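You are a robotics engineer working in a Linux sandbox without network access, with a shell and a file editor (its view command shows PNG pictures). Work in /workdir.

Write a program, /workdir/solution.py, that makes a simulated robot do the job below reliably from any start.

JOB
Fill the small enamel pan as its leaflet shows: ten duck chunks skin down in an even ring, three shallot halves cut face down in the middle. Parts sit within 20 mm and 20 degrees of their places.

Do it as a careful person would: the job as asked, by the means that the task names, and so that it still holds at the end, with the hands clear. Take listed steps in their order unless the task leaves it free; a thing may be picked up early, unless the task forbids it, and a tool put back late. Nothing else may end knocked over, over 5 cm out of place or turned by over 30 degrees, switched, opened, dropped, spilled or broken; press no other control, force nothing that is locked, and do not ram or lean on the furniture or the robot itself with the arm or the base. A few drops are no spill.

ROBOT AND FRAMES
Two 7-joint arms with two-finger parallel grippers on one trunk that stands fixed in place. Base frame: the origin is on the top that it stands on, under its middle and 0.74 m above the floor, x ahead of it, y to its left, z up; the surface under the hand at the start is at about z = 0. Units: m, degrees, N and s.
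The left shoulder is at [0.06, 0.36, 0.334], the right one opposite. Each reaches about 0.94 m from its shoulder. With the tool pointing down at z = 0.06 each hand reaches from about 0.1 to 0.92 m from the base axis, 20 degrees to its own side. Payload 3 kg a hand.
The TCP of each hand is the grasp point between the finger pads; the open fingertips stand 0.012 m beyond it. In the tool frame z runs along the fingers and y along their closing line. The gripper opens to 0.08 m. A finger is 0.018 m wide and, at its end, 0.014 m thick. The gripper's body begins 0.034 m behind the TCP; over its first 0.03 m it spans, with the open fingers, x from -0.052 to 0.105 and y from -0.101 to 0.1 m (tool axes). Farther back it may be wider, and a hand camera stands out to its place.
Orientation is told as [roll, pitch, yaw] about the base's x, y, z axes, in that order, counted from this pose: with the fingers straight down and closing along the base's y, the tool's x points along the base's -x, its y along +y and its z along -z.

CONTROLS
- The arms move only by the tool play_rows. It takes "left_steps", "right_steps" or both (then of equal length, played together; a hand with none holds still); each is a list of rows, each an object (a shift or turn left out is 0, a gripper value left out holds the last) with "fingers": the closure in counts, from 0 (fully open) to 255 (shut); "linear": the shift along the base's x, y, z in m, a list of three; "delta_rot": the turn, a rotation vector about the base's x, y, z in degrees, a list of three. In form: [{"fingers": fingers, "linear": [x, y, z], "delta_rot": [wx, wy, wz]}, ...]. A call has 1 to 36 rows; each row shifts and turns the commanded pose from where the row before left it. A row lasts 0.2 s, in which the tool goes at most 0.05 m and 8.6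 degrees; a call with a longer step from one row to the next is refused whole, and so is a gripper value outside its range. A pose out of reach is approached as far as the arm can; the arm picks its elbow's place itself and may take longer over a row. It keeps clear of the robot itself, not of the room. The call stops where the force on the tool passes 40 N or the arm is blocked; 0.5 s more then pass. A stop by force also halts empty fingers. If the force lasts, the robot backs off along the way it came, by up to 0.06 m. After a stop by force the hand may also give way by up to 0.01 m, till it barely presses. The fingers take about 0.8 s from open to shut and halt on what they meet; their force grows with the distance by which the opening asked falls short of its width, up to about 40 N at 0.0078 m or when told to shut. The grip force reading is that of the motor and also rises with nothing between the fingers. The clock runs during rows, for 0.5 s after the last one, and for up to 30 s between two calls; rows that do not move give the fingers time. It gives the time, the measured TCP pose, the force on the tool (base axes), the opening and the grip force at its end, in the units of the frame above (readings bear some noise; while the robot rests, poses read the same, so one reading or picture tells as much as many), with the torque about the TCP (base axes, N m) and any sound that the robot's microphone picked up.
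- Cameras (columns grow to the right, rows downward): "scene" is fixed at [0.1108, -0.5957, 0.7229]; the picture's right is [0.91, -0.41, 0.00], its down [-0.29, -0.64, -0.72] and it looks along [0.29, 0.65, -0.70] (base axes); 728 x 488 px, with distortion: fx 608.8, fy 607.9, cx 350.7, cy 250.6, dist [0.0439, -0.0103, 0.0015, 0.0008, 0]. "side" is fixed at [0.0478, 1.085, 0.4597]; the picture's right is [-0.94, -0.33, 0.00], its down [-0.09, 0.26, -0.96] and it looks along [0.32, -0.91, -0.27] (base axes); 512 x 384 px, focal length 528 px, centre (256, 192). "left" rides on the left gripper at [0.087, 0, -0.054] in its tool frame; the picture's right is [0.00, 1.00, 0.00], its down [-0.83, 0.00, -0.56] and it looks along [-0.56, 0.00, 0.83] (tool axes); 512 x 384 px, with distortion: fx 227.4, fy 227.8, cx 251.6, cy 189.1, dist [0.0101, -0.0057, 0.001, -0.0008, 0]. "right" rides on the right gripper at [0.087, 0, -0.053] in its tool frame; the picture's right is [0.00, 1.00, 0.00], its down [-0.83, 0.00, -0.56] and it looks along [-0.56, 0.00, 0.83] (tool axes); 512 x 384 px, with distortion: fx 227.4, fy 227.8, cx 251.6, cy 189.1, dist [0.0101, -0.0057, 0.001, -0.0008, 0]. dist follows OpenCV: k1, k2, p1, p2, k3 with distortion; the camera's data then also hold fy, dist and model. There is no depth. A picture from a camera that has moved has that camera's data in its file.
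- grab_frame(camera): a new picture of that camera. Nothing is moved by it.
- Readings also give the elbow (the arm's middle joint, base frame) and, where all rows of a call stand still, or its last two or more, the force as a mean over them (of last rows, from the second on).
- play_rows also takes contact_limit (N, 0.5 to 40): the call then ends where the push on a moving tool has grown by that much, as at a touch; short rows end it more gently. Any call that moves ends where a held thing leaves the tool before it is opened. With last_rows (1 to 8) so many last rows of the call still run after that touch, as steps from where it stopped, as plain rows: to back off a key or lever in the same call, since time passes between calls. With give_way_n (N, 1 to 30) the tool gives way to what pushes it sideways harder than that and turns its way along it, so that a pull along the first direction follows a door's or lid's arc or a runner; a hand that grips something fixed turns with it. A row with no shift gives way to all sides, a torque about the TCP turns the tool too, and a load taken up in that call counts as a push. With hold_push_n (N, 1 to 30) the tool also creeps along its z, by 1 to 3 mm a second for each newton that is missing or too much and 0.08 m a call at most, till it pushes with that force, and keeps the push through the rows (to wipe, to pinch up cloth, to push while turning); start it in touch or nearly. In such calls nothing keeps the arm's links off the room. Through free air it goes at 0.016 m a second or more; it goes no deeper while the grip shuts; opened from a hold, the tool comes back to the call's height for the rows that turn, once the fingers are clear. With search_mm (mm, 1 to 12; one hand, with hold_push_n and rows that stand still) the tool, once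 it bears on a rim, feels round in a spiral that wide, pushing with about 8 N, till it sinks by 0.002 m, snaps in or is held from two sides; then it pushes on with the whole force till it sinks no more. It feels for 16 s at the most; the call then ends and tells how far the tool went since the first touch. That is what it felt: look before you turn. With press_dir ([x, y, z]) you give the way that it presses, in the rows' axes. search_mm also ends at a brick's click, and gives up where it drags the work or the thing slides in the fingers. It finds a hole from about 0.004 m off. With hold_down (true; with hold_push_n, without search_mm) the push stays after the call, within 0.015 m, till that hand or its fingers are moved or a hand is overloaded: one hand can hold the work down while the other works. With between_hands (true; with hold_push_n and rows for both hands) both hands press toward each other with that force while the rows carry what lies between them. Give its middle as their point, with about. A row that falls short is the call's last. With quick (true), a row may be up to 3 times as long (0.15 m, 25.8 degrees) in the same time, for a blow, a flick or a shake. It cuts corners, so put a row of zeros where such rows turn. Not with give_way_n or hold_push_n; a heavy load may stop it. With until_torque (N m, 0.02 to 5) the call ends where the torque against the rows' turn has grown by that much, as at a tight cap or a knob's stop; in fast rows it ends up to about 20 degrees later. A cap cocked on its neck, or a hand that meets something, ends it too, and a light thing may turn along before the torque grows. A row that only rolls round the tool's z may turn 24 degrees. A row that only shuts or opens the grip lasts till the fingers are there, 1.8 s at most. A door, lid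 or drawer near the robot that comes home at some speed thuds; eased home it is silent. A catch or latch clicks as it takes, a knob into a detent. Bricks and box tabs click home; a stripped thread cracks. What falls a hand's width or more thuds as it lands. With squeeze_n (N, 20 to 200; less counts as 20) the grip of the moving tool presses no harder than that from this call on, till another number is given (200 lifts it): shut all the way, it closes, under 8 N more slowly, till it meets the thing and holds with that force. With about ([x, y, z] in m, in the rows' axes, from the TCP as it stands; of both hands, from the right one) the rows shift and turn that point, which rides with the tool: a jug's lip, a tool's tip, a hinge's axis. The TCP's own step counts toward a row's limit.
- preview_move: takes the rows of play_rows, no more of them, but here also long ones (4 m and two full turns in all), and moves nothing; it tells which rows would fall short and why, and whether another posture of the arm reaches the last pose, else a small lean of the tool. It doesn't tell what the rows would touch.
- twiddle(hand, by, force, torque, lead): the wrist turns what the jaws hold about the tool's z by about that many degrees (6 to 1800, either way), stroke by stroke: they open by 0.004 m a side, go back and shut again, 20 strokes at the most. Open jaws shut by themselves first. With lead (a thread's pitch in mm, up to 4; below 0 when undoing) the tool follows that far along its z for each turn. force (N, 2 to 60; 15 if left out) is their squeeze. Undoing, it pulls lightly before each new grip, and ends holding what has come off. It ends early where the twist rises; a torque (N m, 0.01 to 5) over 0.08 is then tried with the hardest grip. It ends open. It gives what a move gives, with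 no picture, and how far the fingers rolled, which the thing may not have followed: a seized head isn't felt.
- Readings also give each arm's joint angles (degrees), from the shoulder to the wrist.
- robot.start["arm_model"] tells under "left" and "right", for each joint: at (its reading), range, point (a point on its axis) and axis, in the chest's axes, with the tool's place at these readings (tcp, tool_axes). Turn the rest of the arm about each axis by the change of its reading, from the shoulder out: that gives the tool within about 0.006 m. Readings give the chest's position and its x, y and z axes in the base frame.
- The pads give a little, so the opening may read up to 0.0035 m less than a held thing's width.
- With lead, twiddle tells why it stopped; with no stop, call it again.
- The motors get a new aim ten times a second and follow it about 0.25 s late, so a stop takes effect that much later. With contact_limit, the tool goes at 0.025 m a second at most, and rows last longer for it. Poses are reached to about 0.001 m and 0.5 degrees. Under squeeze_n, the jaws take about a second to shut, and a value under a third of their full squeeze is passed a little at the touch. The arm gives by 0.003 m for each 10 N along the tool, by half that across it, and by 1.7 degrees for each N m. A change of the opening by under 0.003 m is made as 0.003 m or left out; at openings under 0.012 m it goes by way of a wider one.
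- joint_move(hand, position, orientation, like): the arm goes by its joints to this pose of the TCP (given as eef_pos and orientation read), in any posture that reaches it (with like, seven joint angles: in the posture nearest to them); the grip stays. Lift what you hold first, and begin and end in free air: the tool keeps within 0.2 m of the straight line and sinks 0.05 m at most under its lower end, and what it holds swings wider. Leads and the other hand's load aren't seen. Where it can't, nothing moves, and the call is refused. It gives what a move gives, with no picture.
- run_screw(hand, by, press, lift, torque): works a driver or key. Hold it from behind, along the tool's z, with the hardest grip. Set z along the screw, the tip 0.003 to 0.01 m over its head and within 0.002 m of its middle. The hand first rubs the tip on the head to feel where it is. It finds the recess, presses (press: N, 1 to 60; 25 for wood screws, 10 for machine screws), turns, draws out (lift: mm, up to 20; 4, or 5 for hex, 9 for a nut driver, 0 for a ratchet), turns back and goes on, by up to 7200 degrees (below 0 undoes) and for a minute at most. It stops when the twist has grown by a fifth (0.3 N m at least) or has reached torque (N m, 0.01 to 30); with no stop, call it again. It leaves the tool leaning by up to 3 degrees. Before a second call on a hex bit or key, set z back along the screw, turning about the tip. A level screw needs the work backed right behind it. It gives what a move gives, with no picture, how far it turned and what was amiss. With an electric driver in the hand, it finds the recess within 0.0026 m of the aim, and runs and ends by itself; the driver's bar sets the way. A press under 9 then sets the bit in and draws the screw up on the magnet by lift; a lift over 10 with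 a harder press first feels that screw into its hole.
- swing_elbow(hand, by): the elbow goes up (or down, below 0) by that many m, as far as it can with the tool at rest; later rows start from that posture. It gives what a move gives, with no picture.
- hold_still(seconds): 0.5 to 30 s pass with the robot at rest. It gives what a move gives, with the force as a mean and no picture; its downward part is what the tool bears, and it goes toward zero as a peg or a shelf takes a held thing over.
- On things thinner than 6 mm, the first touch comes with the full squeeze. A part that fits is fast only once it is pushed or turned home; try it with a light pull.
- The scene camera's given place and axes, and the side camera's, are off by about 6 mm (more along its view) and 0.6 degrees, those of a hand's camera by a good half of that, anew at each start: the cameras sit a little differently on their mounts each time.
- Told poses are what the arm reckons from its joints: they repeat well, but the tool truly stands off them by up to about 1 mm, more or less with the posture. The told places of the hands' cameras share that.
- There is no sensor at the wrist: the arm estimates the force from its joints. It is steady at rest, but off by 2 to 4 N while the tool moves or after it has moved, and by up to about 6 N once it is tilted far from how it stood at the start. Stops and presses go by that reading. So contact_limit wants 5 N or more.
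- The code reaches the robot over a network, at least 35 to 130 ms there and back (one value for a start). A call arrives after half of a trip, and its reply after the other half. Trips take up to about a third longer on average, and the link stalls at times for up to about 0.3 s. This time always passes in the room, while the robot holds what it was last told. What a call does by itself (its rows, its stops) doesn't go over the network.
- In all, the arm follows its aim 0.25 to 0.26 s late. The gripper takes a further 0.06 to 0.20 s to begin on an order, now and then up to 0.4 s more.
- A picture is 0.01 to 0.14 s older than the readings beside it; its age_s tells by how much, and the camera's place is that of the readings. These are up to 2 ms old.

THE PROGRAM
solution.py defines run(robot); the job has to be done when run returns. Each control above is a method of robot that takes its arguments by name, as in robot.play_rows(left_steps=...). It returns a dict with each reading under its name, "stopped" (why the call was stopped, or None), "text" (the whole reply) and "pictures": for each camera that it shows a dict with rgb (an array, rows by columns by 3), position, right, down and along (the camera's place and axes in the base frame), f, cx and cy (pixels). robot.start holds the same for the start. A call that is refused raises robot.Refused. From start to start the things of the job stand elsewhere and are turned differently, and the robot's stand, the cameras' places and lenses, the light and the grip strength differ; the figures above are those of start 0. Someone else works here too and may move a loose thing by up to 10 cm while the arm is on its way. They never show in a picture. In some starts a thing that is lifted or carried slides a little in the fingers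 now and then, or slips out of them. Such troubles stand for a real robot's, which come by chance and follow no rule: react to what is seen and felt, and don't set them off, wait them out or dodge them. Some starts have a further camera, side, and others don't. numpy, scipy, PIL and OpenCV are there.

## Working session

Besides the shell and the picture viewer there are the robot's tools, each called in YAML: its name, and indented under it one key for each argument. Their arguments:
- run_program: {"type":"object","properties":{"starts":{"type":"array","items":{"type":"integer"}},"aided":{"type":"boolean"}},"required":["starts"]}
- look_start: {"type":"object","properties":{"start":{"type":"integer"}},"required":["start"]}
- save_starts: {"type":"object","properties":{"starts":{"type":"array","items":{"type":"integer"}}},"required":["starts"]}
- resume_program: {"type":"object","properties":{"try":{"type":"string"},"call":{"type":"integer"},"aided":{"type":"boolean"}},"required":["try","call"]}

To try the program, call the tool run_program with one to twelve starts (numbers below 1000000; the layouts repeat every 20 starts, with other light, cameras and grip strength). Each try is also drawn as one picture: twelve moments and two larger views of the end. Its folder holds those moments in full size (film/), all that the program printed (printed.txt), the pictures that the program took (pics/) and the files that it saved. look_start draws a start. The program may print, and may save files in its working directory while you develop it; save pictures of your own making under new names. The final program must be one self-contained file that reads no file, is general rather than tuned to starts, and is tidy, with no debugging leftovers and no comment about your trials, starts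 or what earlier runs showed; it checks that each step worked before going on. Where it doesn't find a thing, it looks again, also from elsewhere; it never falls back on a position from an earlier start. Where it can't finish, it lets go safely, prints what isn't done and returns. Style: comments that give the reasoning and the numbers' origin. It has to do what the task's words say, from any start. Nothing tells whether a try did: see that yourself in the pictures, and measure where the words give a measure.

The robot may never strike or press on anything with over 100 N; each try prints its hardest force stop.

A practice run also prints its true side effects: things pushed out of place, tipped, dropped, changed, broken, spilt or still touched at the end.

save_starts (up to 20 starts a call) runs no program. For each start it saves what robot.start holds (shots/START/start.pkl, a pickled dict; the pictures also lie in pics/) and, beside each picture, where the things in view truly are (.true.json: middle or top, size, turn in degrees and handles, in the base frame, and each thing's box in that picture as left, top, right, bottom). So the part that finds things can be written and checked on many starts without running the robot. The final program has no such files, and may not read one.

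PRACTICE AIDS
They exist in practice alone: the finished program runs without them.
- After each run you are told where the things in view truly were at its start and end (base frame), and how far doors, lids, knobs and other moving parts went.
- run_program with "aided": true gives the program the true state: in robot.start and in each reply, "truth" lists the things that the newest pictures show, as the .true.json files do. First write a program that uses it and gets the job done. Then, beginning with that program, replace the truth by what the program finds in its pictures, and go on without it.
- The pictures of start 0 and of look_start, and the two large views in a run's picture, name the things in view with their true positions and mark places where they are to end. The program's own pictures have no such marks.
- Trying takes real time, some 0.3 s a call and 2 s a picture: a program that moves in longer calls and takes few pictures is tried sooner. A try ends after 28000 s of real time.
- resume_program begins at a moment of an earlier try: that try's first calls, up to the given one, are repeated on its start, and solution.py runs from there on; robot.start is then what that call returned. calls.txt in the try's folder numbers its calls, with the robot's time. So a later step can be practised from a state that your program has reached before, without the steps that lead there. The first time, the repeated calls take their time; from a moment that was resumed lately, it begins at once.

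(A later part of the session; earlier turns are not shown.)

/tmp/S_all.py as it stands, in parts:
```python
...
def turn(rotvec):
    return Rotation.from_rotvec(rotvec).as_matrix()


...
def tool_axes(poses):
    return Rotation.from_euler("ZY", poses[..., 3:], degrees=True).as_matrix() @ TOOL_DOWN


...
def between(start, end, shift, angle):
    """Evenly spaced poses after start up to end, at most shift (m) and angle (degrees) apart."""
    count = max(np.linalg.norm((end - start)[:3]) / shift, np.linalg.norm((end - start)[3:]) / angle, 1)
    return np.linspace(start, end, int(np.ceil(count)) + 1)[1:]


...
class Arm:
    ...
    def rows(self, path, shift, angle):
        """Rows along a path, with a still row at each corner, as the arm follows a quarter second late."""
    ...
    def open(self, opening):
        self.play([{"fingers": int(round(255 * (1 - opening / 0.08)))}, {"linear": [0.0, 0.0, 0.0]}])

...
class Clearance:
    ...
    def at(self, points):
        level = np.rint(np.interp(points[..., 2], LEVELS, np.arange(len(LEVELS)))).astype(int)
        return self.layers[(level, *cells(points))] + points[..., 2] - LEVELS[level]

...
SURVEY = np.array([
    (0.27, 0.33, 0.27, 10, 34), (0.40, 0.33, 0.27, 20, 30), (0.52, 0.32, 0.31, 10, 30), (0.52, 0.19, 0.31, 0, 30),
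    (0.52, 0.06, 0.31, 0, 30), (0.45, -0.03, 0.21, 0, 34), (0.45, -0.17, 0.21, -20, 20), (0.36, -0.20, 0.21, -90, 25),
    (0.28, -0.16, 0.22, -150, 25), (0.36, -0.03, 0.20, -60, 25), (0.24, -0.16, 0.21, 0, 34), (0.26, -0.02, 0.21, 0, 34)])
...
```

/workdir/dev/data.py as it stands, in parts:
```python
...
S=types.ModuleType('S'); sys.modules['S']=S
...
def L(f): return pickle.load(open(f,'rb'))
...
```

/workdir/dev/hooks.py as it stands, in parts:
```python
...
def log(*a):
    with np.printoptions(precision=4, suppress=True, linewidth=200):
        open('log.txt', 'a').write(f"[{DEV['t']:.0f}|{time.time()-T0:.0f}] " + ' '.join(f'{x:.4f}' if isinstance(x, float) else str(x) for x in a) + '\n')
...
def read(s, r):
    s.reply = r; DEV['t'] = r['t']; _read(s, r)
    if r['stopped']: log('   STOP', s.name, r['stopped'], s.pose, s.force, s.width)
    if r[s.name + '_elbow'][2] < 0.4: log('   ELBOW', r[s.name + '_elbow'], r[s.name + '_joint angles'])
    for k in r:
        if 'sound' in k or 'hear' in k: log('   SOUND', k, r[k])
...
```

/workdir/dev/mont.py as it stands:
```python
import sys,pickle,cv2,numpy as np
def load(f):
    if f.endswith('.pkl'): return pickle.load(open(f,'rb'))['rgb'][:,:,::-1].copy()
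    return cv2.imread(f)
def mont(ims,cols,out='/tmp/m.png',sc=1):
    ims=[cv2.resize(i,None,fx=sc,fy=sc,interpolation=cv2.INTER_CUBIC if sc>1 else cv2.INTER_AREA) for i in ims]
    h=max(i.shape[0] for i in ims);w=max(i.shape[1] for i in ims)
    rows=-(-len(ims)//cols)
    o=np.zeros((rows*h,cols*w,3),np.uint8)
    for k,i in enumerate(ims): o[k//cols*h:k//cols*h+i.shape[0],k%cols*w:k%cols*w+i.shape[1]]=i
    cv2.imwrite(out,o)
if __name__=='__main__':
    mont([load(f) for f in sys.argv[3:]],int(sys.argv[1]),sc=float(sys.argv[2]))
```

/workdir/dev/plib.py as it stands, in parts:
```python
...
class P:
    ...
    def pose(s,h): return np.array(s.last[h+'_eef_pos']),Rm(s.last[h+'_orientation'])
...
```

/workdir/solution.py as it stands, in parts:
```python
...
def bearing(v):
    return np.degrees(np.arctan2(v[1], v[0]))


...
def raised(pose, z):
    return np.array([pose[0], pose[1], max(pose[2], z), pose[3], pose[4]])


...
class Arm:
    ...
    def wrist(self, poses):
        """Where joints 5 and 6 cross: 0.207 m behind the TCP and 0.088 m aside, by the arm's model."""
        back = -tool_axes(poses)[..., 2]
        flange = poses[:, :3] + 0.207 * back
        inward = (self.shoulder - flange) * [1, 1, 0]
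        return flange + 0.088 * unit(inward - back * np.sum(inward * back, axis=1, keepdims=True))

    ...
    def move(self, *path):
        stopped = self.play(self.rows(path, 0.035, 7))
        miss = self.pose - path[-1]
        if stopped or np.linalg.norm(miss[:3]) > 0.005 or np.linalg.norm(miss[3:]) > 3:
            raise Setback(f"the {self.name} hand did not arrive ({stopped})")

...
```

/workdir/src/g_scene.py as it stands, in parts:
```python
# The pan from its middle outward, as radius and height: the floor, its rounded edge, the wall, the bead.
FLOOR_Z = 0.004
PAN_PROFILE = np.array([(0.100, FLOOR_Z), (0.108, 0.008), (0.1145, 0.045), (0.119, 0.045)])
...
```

```bash
cd /workdir && cut -c1-230 runs/010_start1/log.txt
```

```text
[78|57] PLAN v24 right shallot tip0 pan1 cost -0.37/-0.43 open 0.047 [ 0.434 -0.174  0.025 60.     0.   ] [ 3. 14. 55.] -> [ 0.383  0.006  0.019 60.5    0.   ] [ 3.  8. 97.] [0. 0.]
[106|61]   shut 0.0301 [16.9, 21.5, 6.4, 150.0, -14.2, 8.8, -23.0]
[115|66]    STOP right stopped in row 6 (right hand): the force on the tool changed by as much as was asked; the commanded pose now lies on the row's line, as far along as the tool got [ 0.3838  0.006   0.0195 60.     -0.2   ] [-0
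[115|66]   put 0.0015 [-0.2  1.1 -0.1] 0.0301 0.0301
[119|68]   landed [-0.0004 -0.      0.001 ] [0. 0. 0.]
[119|69] PLAN v27 right shallot tip0 pan1 cost -0.38/-0.40 open 0.047 [ 0.398 -0.226  0.026 15.     4.   ] [ 3. 11. 81.] -> [ 0.347 -0.015  0.02  15.5    2.   ] [ 4.  9. 98.] [0. 0.]
[131|73]   shut 0.0297 [16.1, 17.0, 4.0, 157.7, -4.6, 9.0, 9.6]
[140|78]    STOP right stopped in row 6 (right hand): the force on the tool changed by as much as was asked; the commanded pose now lies on the row's line, as far along as the tool got [ 0.3481 -0.0154  0.0209 15.9     2.1   ] [-0
[140|78]   put 0.0017 [-0.3 -0.4 -0.2] 0.0297 0.0297
[143|79]   landed [0.0002 0.0005 0.001 ] [0. 0. 0.]
[143|80] PLAN v30 right shallot tip0 pan1 cost -0.08/-0.20 open 0.047 [ 0.423 -0.291  0.017 60.    20.   ] [ 3.  6. 47.] -> [  0.346   0.028   0.024 105.5    10.   ] [  5.  10. 100.] [0. 0.]
[156|84]   shut 0.0297 [11.1, 20.7, 1.3, 147.9, -31.7, 29.0, -17.3]
[165|89]   put 0.0010 [-0.8  0.6  1.1] 0.0297 0.0297
[169|91]   landed [-0.0004  0.0001  0.001 ] [0. 0. 0.]
[169|95] PLAN v33 right chunk tip1 pan0 cost 0.34/0.20 open 0.045 [  0.36   -0.174   0.028 194.    -16.   ] [ 4. 12. 89.] -> [  0.433  -0.205   0.03  100.     48.   ] [ 5.  9. 35.] [0. 0.]
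[253|144] PLAN v58 left chunk tip1 pan0 cost 0.33/0.20 open 0.045 [   0.423    0.18     0.028 -181.     -16.   ] [ 4. 10. 39.] -> [   0.447    0.219    0.03  -100.      48.   ] [ 5.  6. 43.] [0. 0.]
[281|149]   shut 0.0294 [24.4, 21.3, 1.0, 143.1, 11.9, 30.8, -166.6]
[292|155]   put 0.0008 [-3.1  3.2  3. ] 0.0294 0.0294
[296|157]   landed [ 0.0002 -0.0011  0.    ] [-0.  0.  0.]
[296|158] PLAN v61 left chunk tip0 pan1 cost -0.49/-0.50 open 0.038 [   0.447    0.216    0.032 -190.       0.   ] [ 7. 15. 64.] -> [   0.358    0.078    0.026 -179.5      0.   ] [  4.  15. 105.] [0.   0.01]
[311|163]   shut 0.0224 [138.3, -34.1, -130.0, 145.4, -68.1, 27.8, -121.6]
[320|168]    STOP left stopped in row 6 (left hand): the force on the tool changed by as much as was asked; the commanded pose now lies on the row's line, as far along as the tool got [   0.3579    0.079     0.0281 -179.5       0.
[320|168]   put 0.0026 [-1.3 -0.2 -1. ] 0.0224 0.0224
[323|170]   landed [0.0008 0.0007 0.001 ] [ 0.   0.  -0.5]
[323|172]   unreachable [   0.323   -0.226    0.028 -193.     -16.   ] [   0.3319   -0.2275    0.0296 -140.       48.    ] left hand would fall short: row 3, 4, 5, 6, 7, 8, 9 (row 3: joint 1, 2 at its end (1 is at the shoulder); s
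[323|173]   unreachable [  0.286  -0.174   0.028 -13.    -16.   ] [   0.2749   -0.1838    0.0296 -160.       48.    ] left hand would fall short: row 5, 6, 7, 8, 9, 10, 11, 12, 13 (row 5: joint 1, 2 at its end (1 is at the shoulde
[323|174]   unreachable [   0.249   -0.226    0.028 -183.     -16.   ] [   0.4471    0.2187    0.0296 -100.       48.    ] left hand would fall short: row 3, 4, 5, 6, 7 (row 3: joint 1, 2 at its end (1 is at the shoulder); short b
[401|229] PLAN v88 right chunk tip1 pan0 cost 0.30/0.20 open 0.045 [  0.41   -0.181   0.028 203.    -16.   ] [ 4. 12. 61.] -> [  0.433  -0.205   0.03  100.     48.   ] [ 5.  9. 35.] [0. 0.]
[434|234]   shut 0.0294 [-8.3, 24.5, 30.5, 143.7, -22.9, 33.7, -160.0]
[446|243]   put 0.0004 [ 0.4 -2.4  4.5] 0.0294 0.0294
[449|245]   landed [-0.0008  0.0021 -0.    ] [ 0. -0.  0.]
[449|246] PLAN v91 right chunk tip0 pan1 cost -0.46/-0.50 open 0.038 [ 0.432 -0.201  0.032 10.     0.   ] [ 7. 22. 78.] -> [  0.317  -0.053   0.026 -35.5     0.   ] [  4.  15. 104.] [0.   0.01]
[464|251]   shut 0.0220 [-4.0, 20.8, 19.4, 150.9, -36.9, 11.5, 40.8]
[473|256]    STOP right stopped in row 7 (right hand): the force on the tool changed by as much as was asked; the commanded pose now lies on the row's line, as far along as the tool got [  0.3172  -0.0535   0.0274 -35.9      0.2  
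[473|256]   put 0.0019 [ 0.4 -0.1 -0.3] 0.0220 0.0220
[477|258]   landed [ 0.0001 -0.0009  0.001 ] [ 0.   0.  -0.5]
[477|264]   unreachable [  0.311   0.229   0.028 182.    -20.   ] [  0.3039   0.2275   0.0296 140.      44.    ] right hand would fall short: row 12 (row 12: the arm would meet the other arm; short by 0.03 m and 0.0 degrees; no cl
[477|264] PLAN v94 right chunk tip1 pan0 cost 0.39/0.20 open 0.045 [  0.385   0.231   0.028 -11.    -16.   ] [ 4. 16. 95.] -> [  0.429   0.226   0.03  160.     48.   ] [ 5.  8. 57.] [0.   0.05]
[492|268]   shut 0.0294 [52.0, 47.4, 12.3, 96.6, -40.5, 38.8, 103.2]
[505|276]   put 0.0003 [-0.2 -2.8  2.7] 0.0294 0.0294
[509|278]   landed [-0.0014 -0.0004  0.    ] [0. 0. 0.]
[509|279] PLAN v97 right chunk tip0 pan1 cost -0.43/-0.50 open 0.038 [ 0.426  0.226  0.032 70.     0.   ] [ 6. 30. 62.] -> [ 0.29   0.028  0.026 72.5    0.   ] [ 3. 16. 96.] [0. 0.]
[523|283]   shut 0.0220 [29.2, 56.3, 34.4, 89.2, -39.6, 46.8, 9.6]
[532|289]    STOP right stopped in row 6 (right hand): the force on the tool changed by as much as was asked; the commanded pose now lies on the row's line, as far along as the tool got [ 0.2909  0.0277  0.0279 72.2     0.1   ] [0
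[532|289]   put 0.0024 [0.  0.7 0.7] 0.0220 0.0220
[536|291]   landed [0.0012 0.0003 0.001 ] [ 0.   0.  -0.5]
[536|294] PLAN v100 right chunk tip1 pan0 cost 0.29/0.20 open 0.045 [  0.349   0.178   0.028 176.    -16.   ] [ 4. 12. 89.] -> [  0.402   0.213   0.03  140.     48.   ] [ 5.  8. 69.] [0. 0.]
[551|299]   shut 0.0294 [8.6, 64.0, 55.3, 102.8, -46.9, 52.5, -92.6]
[561|306]   put -0.0001 [ 0.6 -2.6  1.4] 0.0294 0.0294
[565|308]   landed [-0.0006 -0.0005 -0.    ] [ 0. -0.  0.]
[565|309] PLAN v103 right chunk tip0 pan1 cost -0.42/-0.50 open 0.038 [ 0.4    0.214  0.032 50.     0.   ] [ 6. 30. 78.] -> [ 0.316  0.064  0.026 36.5    0.   ] [  3.  15. 105.] [0. 0.]
[579|314]   shut 0.0224 [30.1, 52.3, 32.9, 95.8, -38.5, 43.5, 31.6]
[588|321]    STOP right stopped in row 7 (right hand): the force on the tool changed by as much as was asked; the commanded pose now lies on the row's line, as far along as the tool got [ 0.3163  0.0642  0.0272 36.6    -0.1   ] [-
[588|321]   put 0.0017 [-0.1 -0.4  0.7] 0.0224 0.0224
[592|323]   landed [ 0.0002 -0.0002  0.001 ] [ 0.   0.  -0.5]
[592|326] PLAN v106 right chunk tip1 pan0 cost 0.24/0.20 open 0.045 [  0.311   0.229   0.028 182.    -16.   ] [ 4. 17. 94.] -> [  0.318   0.227   0.03  140.     48.   ] [ 5.  7. 19.] [0. 0.]
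[608|331]   shut 0.0294 [16.1, 69.2, 57.8, 94.5, -49.5, 58.2, -93.4]
[614|335]    SOUND heard thud
```

View /workdir/runs/010_start1/film.png

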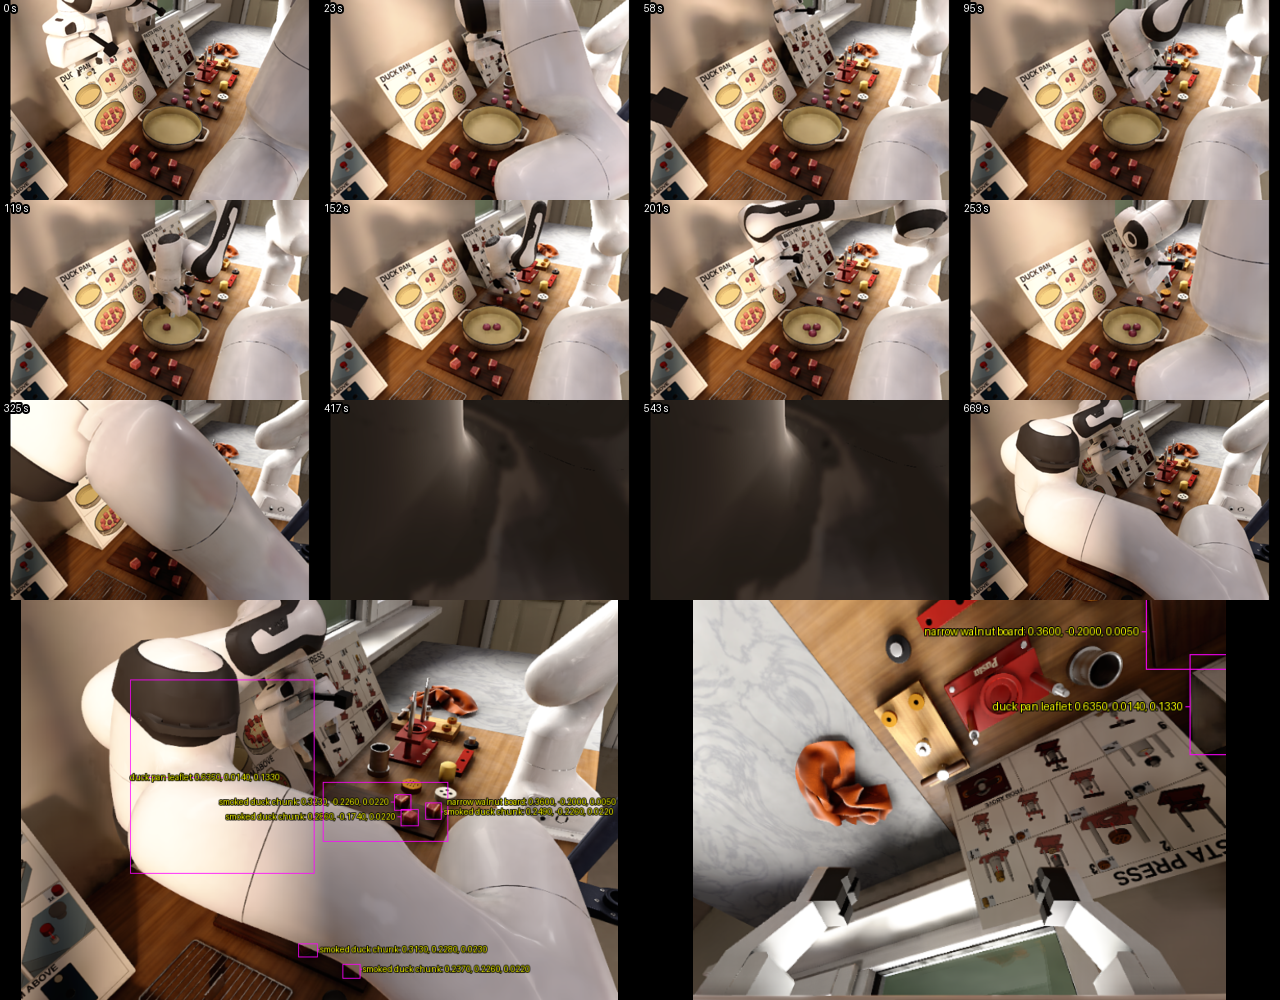

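```bash
cd /workdir && cat > dev/kin.py <<'E'
import sys; sys.path.insert(0,'/workdir/dev')
from data import *
from scipy.spatial.transform import Rotation as Rot
class Kin:
    def __init__(s,start,h):
        m=start['arm_model'][h]; s.at=np.radians(m['at']); s.rg=np.radians(m['range']); s.p=np.array(m['point'])+start['chest position']; s.a=np.array(m['axis']); s.a/=np.linalg.norm(s.a,axis=1,keepdims=True)
        s.tcp=np.array(m['tcp'])+start['chest position']; s.R=np.array(m['tool_axes']).T
    def fk(s,q):
        R=np.eye(3); t=np.zeros(3); P=[];A=[]
        for i in range(7):
            P.append(R@s.p[i]+t); A.append(R@s.a[i]); Ri=S.turn(s.a[i]*(q[i]-s.at[i])); t=t+R@(s.p[i]-Ri@s.p[i]); R=R@Ri
        x=R@s.tcp+t; P=np.array(P);A=np.array(A)
        return x,R@s.R,np.vstack([np.cross(A,x-P).T,A.T]),P
    def follow(s,q,a,b,null=None):
        for p in S.between(a,b,0.015,3):
            for _ in range(3):
                x,R,J,P=s.fk(q); e=np.r_[p[:3]-x,Rot.from_matrix(S.tool_axes(p)@R.T).as_rotvec()]
                Ji=J.T@np.linalg.inv(J@J.T+1e-5*np.eye(6)); q=q+Ji@e
                if null: q=q+(np.eye(7)-Ji@J)@null(q)
        return q
if __name__=='__main__':
    import re
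    st=L('/workdir/shots/1/start.pkl'); k=Kin(st,'left'); rows=[eval('['+l.split('] [')[1].split(']')[0]+']') for l in open('/workdir/runs/009_start1/log.txt') if l.startswith('left')]
    for i in range(1,12):
        q=k.follow(np.radians(rows[i-1]),S.SURVEY[i-1],S.SURVEY[i]); print(np.round(np.degrees(q)),np.round(rows[i]))
E
python3 dev/kin.py
```

```text
[  1. -14.  -1. 141.  10.  81.  16.] [  1. -14.  -1. 141.  10.  81.  16.]
[  2.   5.   0. 114.   6.  91.  11.] [  2.   5.   0. 114.   6.  91.  11.]
[ 10.   9.   7. 108.   7.  92.  16.] [ 10.  10.   7. 108.   8.  92.  16.]
[17. 18. 12. 96. 11. 92. 28.] [17. 18. 12. 97. 10. 92. 28.]
[ 24.  25.  16. 103.  14.  80.  34.] [ 24.  25.  16. 103.  14.  80.  34.]
[37. 38. 19. 81. -1. 79. 34.] [37. 38. 19. 81. -1. 80. 34.]
[ 46.  40.  26.  80. -25.  88. -14.] [ 46.  39.  26.  81. -24.  88. -14.]
[ 39.  17.  36. 117. -39.  63. -52.] [ 40.  18.  36. 116. -39.  63. -52.]
[ 31.  16.  24. 117.  -9.  74.  -0.] [ 30.  16.  24. 118.  -9.  73.  -1.]
[ 37.  20.  27. 114.  24.  66.  51.] [ 37.  20.  27. 114.  23.  66.  51.]
[ 29.   2.  23. 135.  28.  68.  36.] [ 29.   2.  23. 135.  28.  67.  36.]
```

```bash
cd /workdir && sed -i 's/^FLOOR_Z = 0.004/FLOOR_Z = 0.005/' src/g_scene.py && cat > /tmp/probe.py <<'E'


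def run(robot):
    arms=[Arm(robot,n) for n in ('left','right')]
    for a in arms: a.move(raised(a.pose,0.36),a.rest)
    a=arms[0]
    def show(tag): log(tag,np.round(a.pose,4),a.reply['left_joint angles'],a.reply['left_elbow'],a.reply['stopped'])
    def go(*p):
        try: a.move(np.array(p,float))
        except Setback as e: log(e)
        show('go')
    def swing():
        try: a.read(robot.swing_elbow(hand='left',by=0.3)); show('  SWING'); log('   ',{k:v for k,v in a.reply.items() if 'swing' in k or 'went' in k or 'elbow' in k and 'left_' not in k and 'right_' not in k})
        except robot.Refused as e: log('refused',e)
    def jm():
        az=bearing(a.wrist(a.pose[None])[0]-a.shoulder)
        try: a.read(robot.joint_move(hand='left',position=a.reply['left_eef_pos'],orientation=a.reply['left_orientation'],like=[-az,25,0,130,0,30,a.pose[3]-az])); show('  JM')
        except robot.Refused as e: log('refused',e)
    for fix in (swing,jm):
        go(0.42,0.18,0.34,0,0)
        for p in ((0.423,0.18,0.12,-181,-16),(0.43,0.219,0.12,-100,48),(0.43,0.216,0.12,-190,0),(0.30,0.10,0.11,-150,0),(0.30,0.10,0.11,10,0),(0.22,0.08,0.11,-100,0),(0.3,-0.22,0.11,-190,-16),(0.3,-0.22,0.11,-140,48),(0.3,-0.22,0.11,-20,48),(0.3,-0.22,0.11,-110,0)):
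            go(*p); fix()
        go(0.36,0.0,0.34,0,0); go(*a.rest); fix()
E
cat src/*.py dev/hooks.py /tmp/probe.py > solution.py
```

```text
(no output)
```

run_program:
  starts: [1]
  aided: true

```text
start 1: the program ran to its end; ended at 145 s after 50 calls; force stops 0; side effects: none; picture: runs/011_start1/film.png
truly, at the start (base frame, m): small enamel pan middle [0.36, 0.007, 0.022], turned -90.0 degrees; smoked duck chunk middle [0.237, 0.226, 0.022], turned 100.0 degrees; smoked duck chunk middle [0.275, 0.176, 0.022], turned -80.0 degrees; smoked duck chunk middle [0.311, 0.229, 0.022], turned 92.0 degrees; smoked duck chunk middle [0.349, 0.178, 0.022], turned 86.0 degrees; smoked duck chunk middle [0.385, 0.231, 0.022], turned -101.0 degrees; smoked duck chunk middle [0.423, 0.18, 0.022], turned 89.0 degrees; smoked duck chunk middle [0.249, -0.226, 0.022], turned 87.0 degrees; smoked duck chunk middle [0.286, -0.174, 0.022], turned -103.0 degrees; smoked duck chunk middle [0.323, -0.226, 0.022], turned 77.0 degrees; smoked duck chunk middle [0.36, -0.174, 0.022], turned 104.0 degrees; halved shallot middle [0.397, -0.226, 0.02], turned 90.0 degrees; halved shallot middle [0.434, -0.174, 0.02], turned 140.0 degrees; halved shallot middle [0.422, -0.293, 0.01], turned 99.0 degrees; duck pan leaflet middle [0.635, 0.014, 0.133], turned -89.0 degrees; pasta press leaflet middle [0.619, -0.49, 0.133], turned -90.0 degrees
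truly, at the end (base frame, m): small enamel pan middle [0.36, 0.007, 0.022], turned -90.0 degrees; smoked duck chunk middle [0.237, 0.226, 0.022], turned 100.0 degrees; smoked duck chunk middle [0.275, 0.176, 0.022], turned -80.0 degrees; smoked duck chunk middle [0.311, 0.229, 0.022], turned 92.0 degrees; smoked duck chunk middle [0.349, 0.178, 0.022], turned 86.0 degrees; smoked duck chunk middle [0.385, 0.231, 0.022], turned -101.0 degrees; smoked duck chunk middle [0.423, 0.18, 0.022], turned 89.0 degrees; smoked duck chunk middle [0.249, -0.226, 0.022], turned 87.0 degrees; smoked duck chunk middle [0.286, -0.174, 0.022], turned -103.0 degrees; smoked duck chunk middle [0.323, -0.226, 0.022], turned 77.0 degrees; smoked duck chunk middle [0.36, -0.174, 0.022], turned 104.0 degrees; halved shallot middle [0.397, -0.226, 0.02], turned 90.0 degrees; halved shallot middle [0.434, -0.174, 0.02], turned 140.0 degrees; halved shallot middle [0.422, -0.293, 0.01], turned 99.0 degrees; lid thermometer middle [0.231, 0.581, 0.033], turned -90.0 degrees; vent cap middle [0.231, 0.541, 0.049], turned 90.0 degrees
```

```bash
cd /workdir && sed -e 's/  */ /g' runs/011_start1/log.txt | grep -v '{}' | cut -c1-200
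```

```text
[11|3] go [0.4196 0.1793 0.3397 0. 0.3 ] [14.2, -26.2, 11.5, 143.6, 5.8, 62.5, 21.8] [-0.0089, 0.3599, 0.6529] None
[17|5] go [ 0.4227 0.1801 0.1193 -180.9 -16.2 ] [40.1, 6.5, -15.2, 145.0, 11.9, 44.1, -165.8] [0.1621, 0.3021, 0.6389] None
[18|6] SWING [ 0.4226 0.1801 0.1192 -180.9 -16.2 ] [40.1, 6.6, -15.2, 145.0, 11.9, 44.2, -165.8] [0.1621, 0.3021, 0.6389] None
[22|7] go [ 0.4299 0.2183 0.1213 -100.1 48.1 ] [53.2, 12.7, -16.4, 141.6, -44.8, 61.2, -28.7] [0.1661, 0.2561, 0.625] None
[22|7] SWING [ 0.43 0.2183 0.1214 -100.1 48.1 ] [53.2, 12.7, -16.4, 141.7, -44.8, 61.1, -28.7] [0.166, 0.2571, 0.6248] None
[26|9] go [ 0.43 0.2152 0.1198 -190.2 0. ] [42.8, 0.5, -21.4, 156.9, 0.5, 22.7, -169.2] [0.139, 0.3281, 0.6491] None
[27|9] SWING [ 0.43 0.2152 0.1198 -190.1 0. ] [42.8, 0.5, -21.4, 156.9, 0.4, 22.6, -169.1] [0.139, 0.3281, 0.6491] None
[29|10] go [ 0.2996 0.1008 0.1104 -149.9 0.1 ] [52.1, -3.5, -5.1, 164.8, -1.1, 18.5, -101.9] [0.1041, 0.3147, 0.654] None
[30|10] SWING [ 0.2999 0.1008 0.1105 -150. 0. ] [52.1, -3.5, -5.2, 164.8, -1.0, 18.5, -102.2] [0.1041, 0.3147, 0.654] None
[36|12] go [ 0.3001 0.1006 0.1097 10.3 0. ] [39.8, -3.3, 7.7, 164.7, 1.7, 18.3, 56.3] [0.1021, 0.3109, 0.6539] None
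[36|12] SWING [ 0.3001 0.1006 0.1097 10.2 0. ] [39.9, -3.3, 7.7, 164.7, 1.7, 18.3, 56.2] [0.1021, 0.3109, 0.6539] None
[40|13] go [ 0.2203 0.0794 0.1099 -100. -0.1 ] [61.4, -7.5, -1.3, 170.0, -0.7, 17.3, -39.2] [0.081, 0.3247, 0.658] None
[41|14] SWING [ 0.2203 0.0795 0.1099 -99.9 -0.1 ] [61.3, -7.5, -1.3, 170.0, -0.7, 17.3, -39.2] [0.081, 0.3247, 0.658] None
[45|15] go [ 0.3001 -0.2195 0.1105 -190.3 -15.9 ] [57.2, 35.2, 8.2, 101.2, 10.0, 53.7, -132.5] [0.185, 0.144, 0.5451] None
[46|15] SWING [ 0.2999 -0.2194 0.1105 -190.2 -15.9 ] [57.2, 35.2, 8.2, 101.3, 10.0, 53.6, -132.5] [0.185, 0.144, 0.5451] None
[49|16] the left hand did not arrive (None)
[49|16] go [ 0.2998 -0.22 0.1104 -153.3 30.8 ] [94.3, 36.8, -22.5, 104.9, -22.6, 49.2, -62.0] [0.073, 0.1079, 0.5409] None
[50|17] SWING [ 0.2997 -0.2199 0.1103 -153.4 30.8 ] [84.1, 35.1, -11.1, 104.3, -31.0, 51.6, -57.1] [0.1012, 0.1149, 0.5459] None
[56|19] ELBOW [0.3249, 0.1729, 0.3709] [22.0, 76.9, 64.4, 68.4, -25.3, 96.2, 58.9]
[56|19] go [ 0.2999 -0.2199 0.1107 -20.2 48. ] [22.0, 76.9, 64.4, 68.4, -25.3, 96.2, 58.9] [0.3249, 0.1729, 0.3709] None
[58|20] SWING [ 0.2994 -0.2205 0.1109 -20.3 48. ] [50.4, 55.6, 12.3, 68.9, 19.2, 94.5, 35.5] [0.242, 0.1131, 0.4461] None
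[62|21] go [ 0.3003 -0.2197 0.1086 -110.2 -0.1 ] [47.9, 33.1, 20.5, 109.5, -17.0, 40.3, -31.9] [0.1979, 0.1649, 0.5568] None
[63|21] SWING [ 0.3002 -0.2198 0.1086 -110.2 -0.1 ] [47.9, 33.1, 20.5, 109.5, -16.9, 40.4, -31.8] [0.1979, 0.1649, 0.5568] None
[67|23] go [ 0.3591 -0.0008 0.3402 0.4 0. ] [37.8, -14.1, 12.0, 132.7, 3.2, 61.2, 48.2] [0.0501, 0.346, 0.66] None
[71|24] go [ 0.3605 0.5812 0.4208 29.8 -0.1 ] [8.9, -42.9, -34.7, 137.0, -23.1, 81.0, 15.6] [-0.0958, 0.4319, 0.612] None
[73|25] SWING [ 0.3607 0.5808 0.4205 29.8 -0.1 ] [-14.1, -35.8, -17.8, 138.0, -10.6, 76.7, 3.6] [-0.0642, 0.3548, 0.6361] None
[76|26] go [ 0.4191 0.1799 0.3402 0.3 -0.1 ] [11.1, -26.8, 14.4, 143.8, 7.2, 62.4, 20.9] [-0.0141, 0.3539, 0.6518] None
[82|27] go [ 0.4226 0.1801 0.1188 -181.3 -15.8 ] [36.9, 6.4, -12.0, 145.2, 11.2, 43.7, -165.7] [0.163, 0.3049, 0.6391] None
[84|28] JM [ 0.4227 0.1807 0.1188 -181.2 -15.8 ] [8.7, 6.4, 15.5, 145.4, 6.7, 43.1, -162.4] [0.17, 0.3212, 0.6391] None
[88|29] go [ 0.4297 0.2189 0.1202 -100.1 48.1 ] [20.1, 12.9, 16.6, 141.2, -51.0, 65.7, -24.3] [0.1901, 0.2871, 0.6251] None
[90|30] JM [ 0.4295 0.2187 0.1201 -100.1 48.1 ] [60.5, 13.3, -23.6, 142.1, -43.6, 59.8, -29.5] [0.1611, 0.2489, 0.6241] None
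[93|31] go [ 0.4299 0.2157 0.1199 -190.1 -0.1 ] [50.4, 0.5, -28.9, 156.8, 1.1, 22.8, -169.6] [0.1379, 0.3279, 0.649] None
[95|32] JM [ 0.4296 0.2155 0.1199 -190. 0. ] [50.4, 0.4, -28.9, 156.9, 0.9, 22.7, -169.4] [0.1379, 0.3279, 0.649] None
[97|33] go [ 0.3004 0.1002 0.1103 -150.2 0.1 ] [58.8, -3.4, -12.2, 164.4, -2.6, 19.1, -101.1] [0.1069, 0.3159, 0.6539] None
[98|33] JM [ 0.3006 0.1003 0.1103 -150.3 0. ] [58.9, -3.4, -12.2, 164.4, -2.5, 19.1, -101.3] [0.1069, 0.3159, 0.6539] None
[104|35] go [ 0.3008 0.1001 0.1105 10. 0. ] [46.0, -3.3, 1.3, 164.3, -0.2, 19.2, 57.5] [0.103, 0.3129, 0.6541] None
[104|35] JM [ 0.3008 0.1001 0.1105 10. 0. ] [46.0, -3.3, 1.3, 164.3, -0.2, 19.2, 57.4] [0.103, 0.3129, 0.6541] None
[108|36] go [ 0.2209 0.079 0.1103 -99.8 0. ] [61.1, -7.5, -1.1, 169.9, -0.9, 17.5, -38.9] [0.0811, 0.3249, 0.658] None
[110|37] JM [ 0.2208 0.0792 0.1107 -99.7 0. ] [91.7, -9.0, -36.5, 169.5, -17.5, 18.4, -27.5] [0.1087, 0.342, 0.6569] None
[114|38] go [ 0.3005 -0.2205 0.1094 -190.2 -15.8 ] [84.1, 37.6, -22.4, 99.9, 31.2, 58.6, -145.1] [0.117, 0.1111, 0.538] None
[116|39] JM [ 0.3005 -0.22 0.1094 -190.1 -15.9 ] [50.0, 36.3, 16.3, 101.3, 3.9, 53.1, -128.7] [0.2029, 0.1531, 0.542] None
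[118|39] the left hand did not arrive (None)
[118|39] go [ 0.3009 -0.2206 0.1099 -153.8 30.8 ] [84.8, 35.4, -12.0, 104.0, -30.1, 51.6, -58.1] [0.1001, 0.1139, 0.545] None
[120|40] JM [ 0.3011 -0.2207 0.1098 -153.8 30.7 ] [93.7, 36.9, -22.0, 104.5, -22.6, 49.4, -62.5] [0.075, 0.107, 0.5409] None
[126|42] ELBOW [0.3288, 0.177, 0.3552] [20.5, 81.1, 70.1, 67.7, -31.2, 98.1, 61.9]
[126|42] go [ 0.299 -0.2207 0.1106 -20. 48. ] [20.5, 81.1, 70.1, 67.7, -31.2, 98.1, 61.9] [0.3288, 0.177, 0.3552] None
[128|43] JM [ 0.2986 -0.2205 0.111 -20.4 48.1 ] [36.6, 60.7, 34.4, 69.2, 2.4, 92.6, 44.4] [0.28, 0.138, 0.429] None
[132|44] go [ 0.3004 -0.2205 0.1096 -109.6 -0.2 ] [28.3, 40.5, 42.3, 108.0, -37.6, 45.9, -18.6] [0.2549, 0.1921, 0.535] None
[134|45] JM [ 0.3003 -0.2202 0.1103 -109.4 -0.2 ] [68.9, 30.9, -1.4, 110.1, 0.9, 38.7, -42.4] [0.1461, 0.1429, 0.563] None
[138|46] go [ 0.3593 0.0002 0.3399 -0. -0.1 ] [66.3, -14.6, -15.2, 133.0, -4.3, 61.0, 53.6] [0.0789, 0.371, 0.6601] None
[142|47] go [ 0.3592 0.5798 0.4202 29.5 0.4 ] [29.1, -55.4, -45.6, 135.3, -36.1, 90.5, 28.4] [-0.11, 0.522, 0.5609] None
[145|48] JM [ 0.3591 0.5801 0.4198 29.6 0.4 ] [-36.7, -33.9, 0.4, 138.2, 0.0, 76.0, -6.8] [-0.026, 0.295, 0.6418] None
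```

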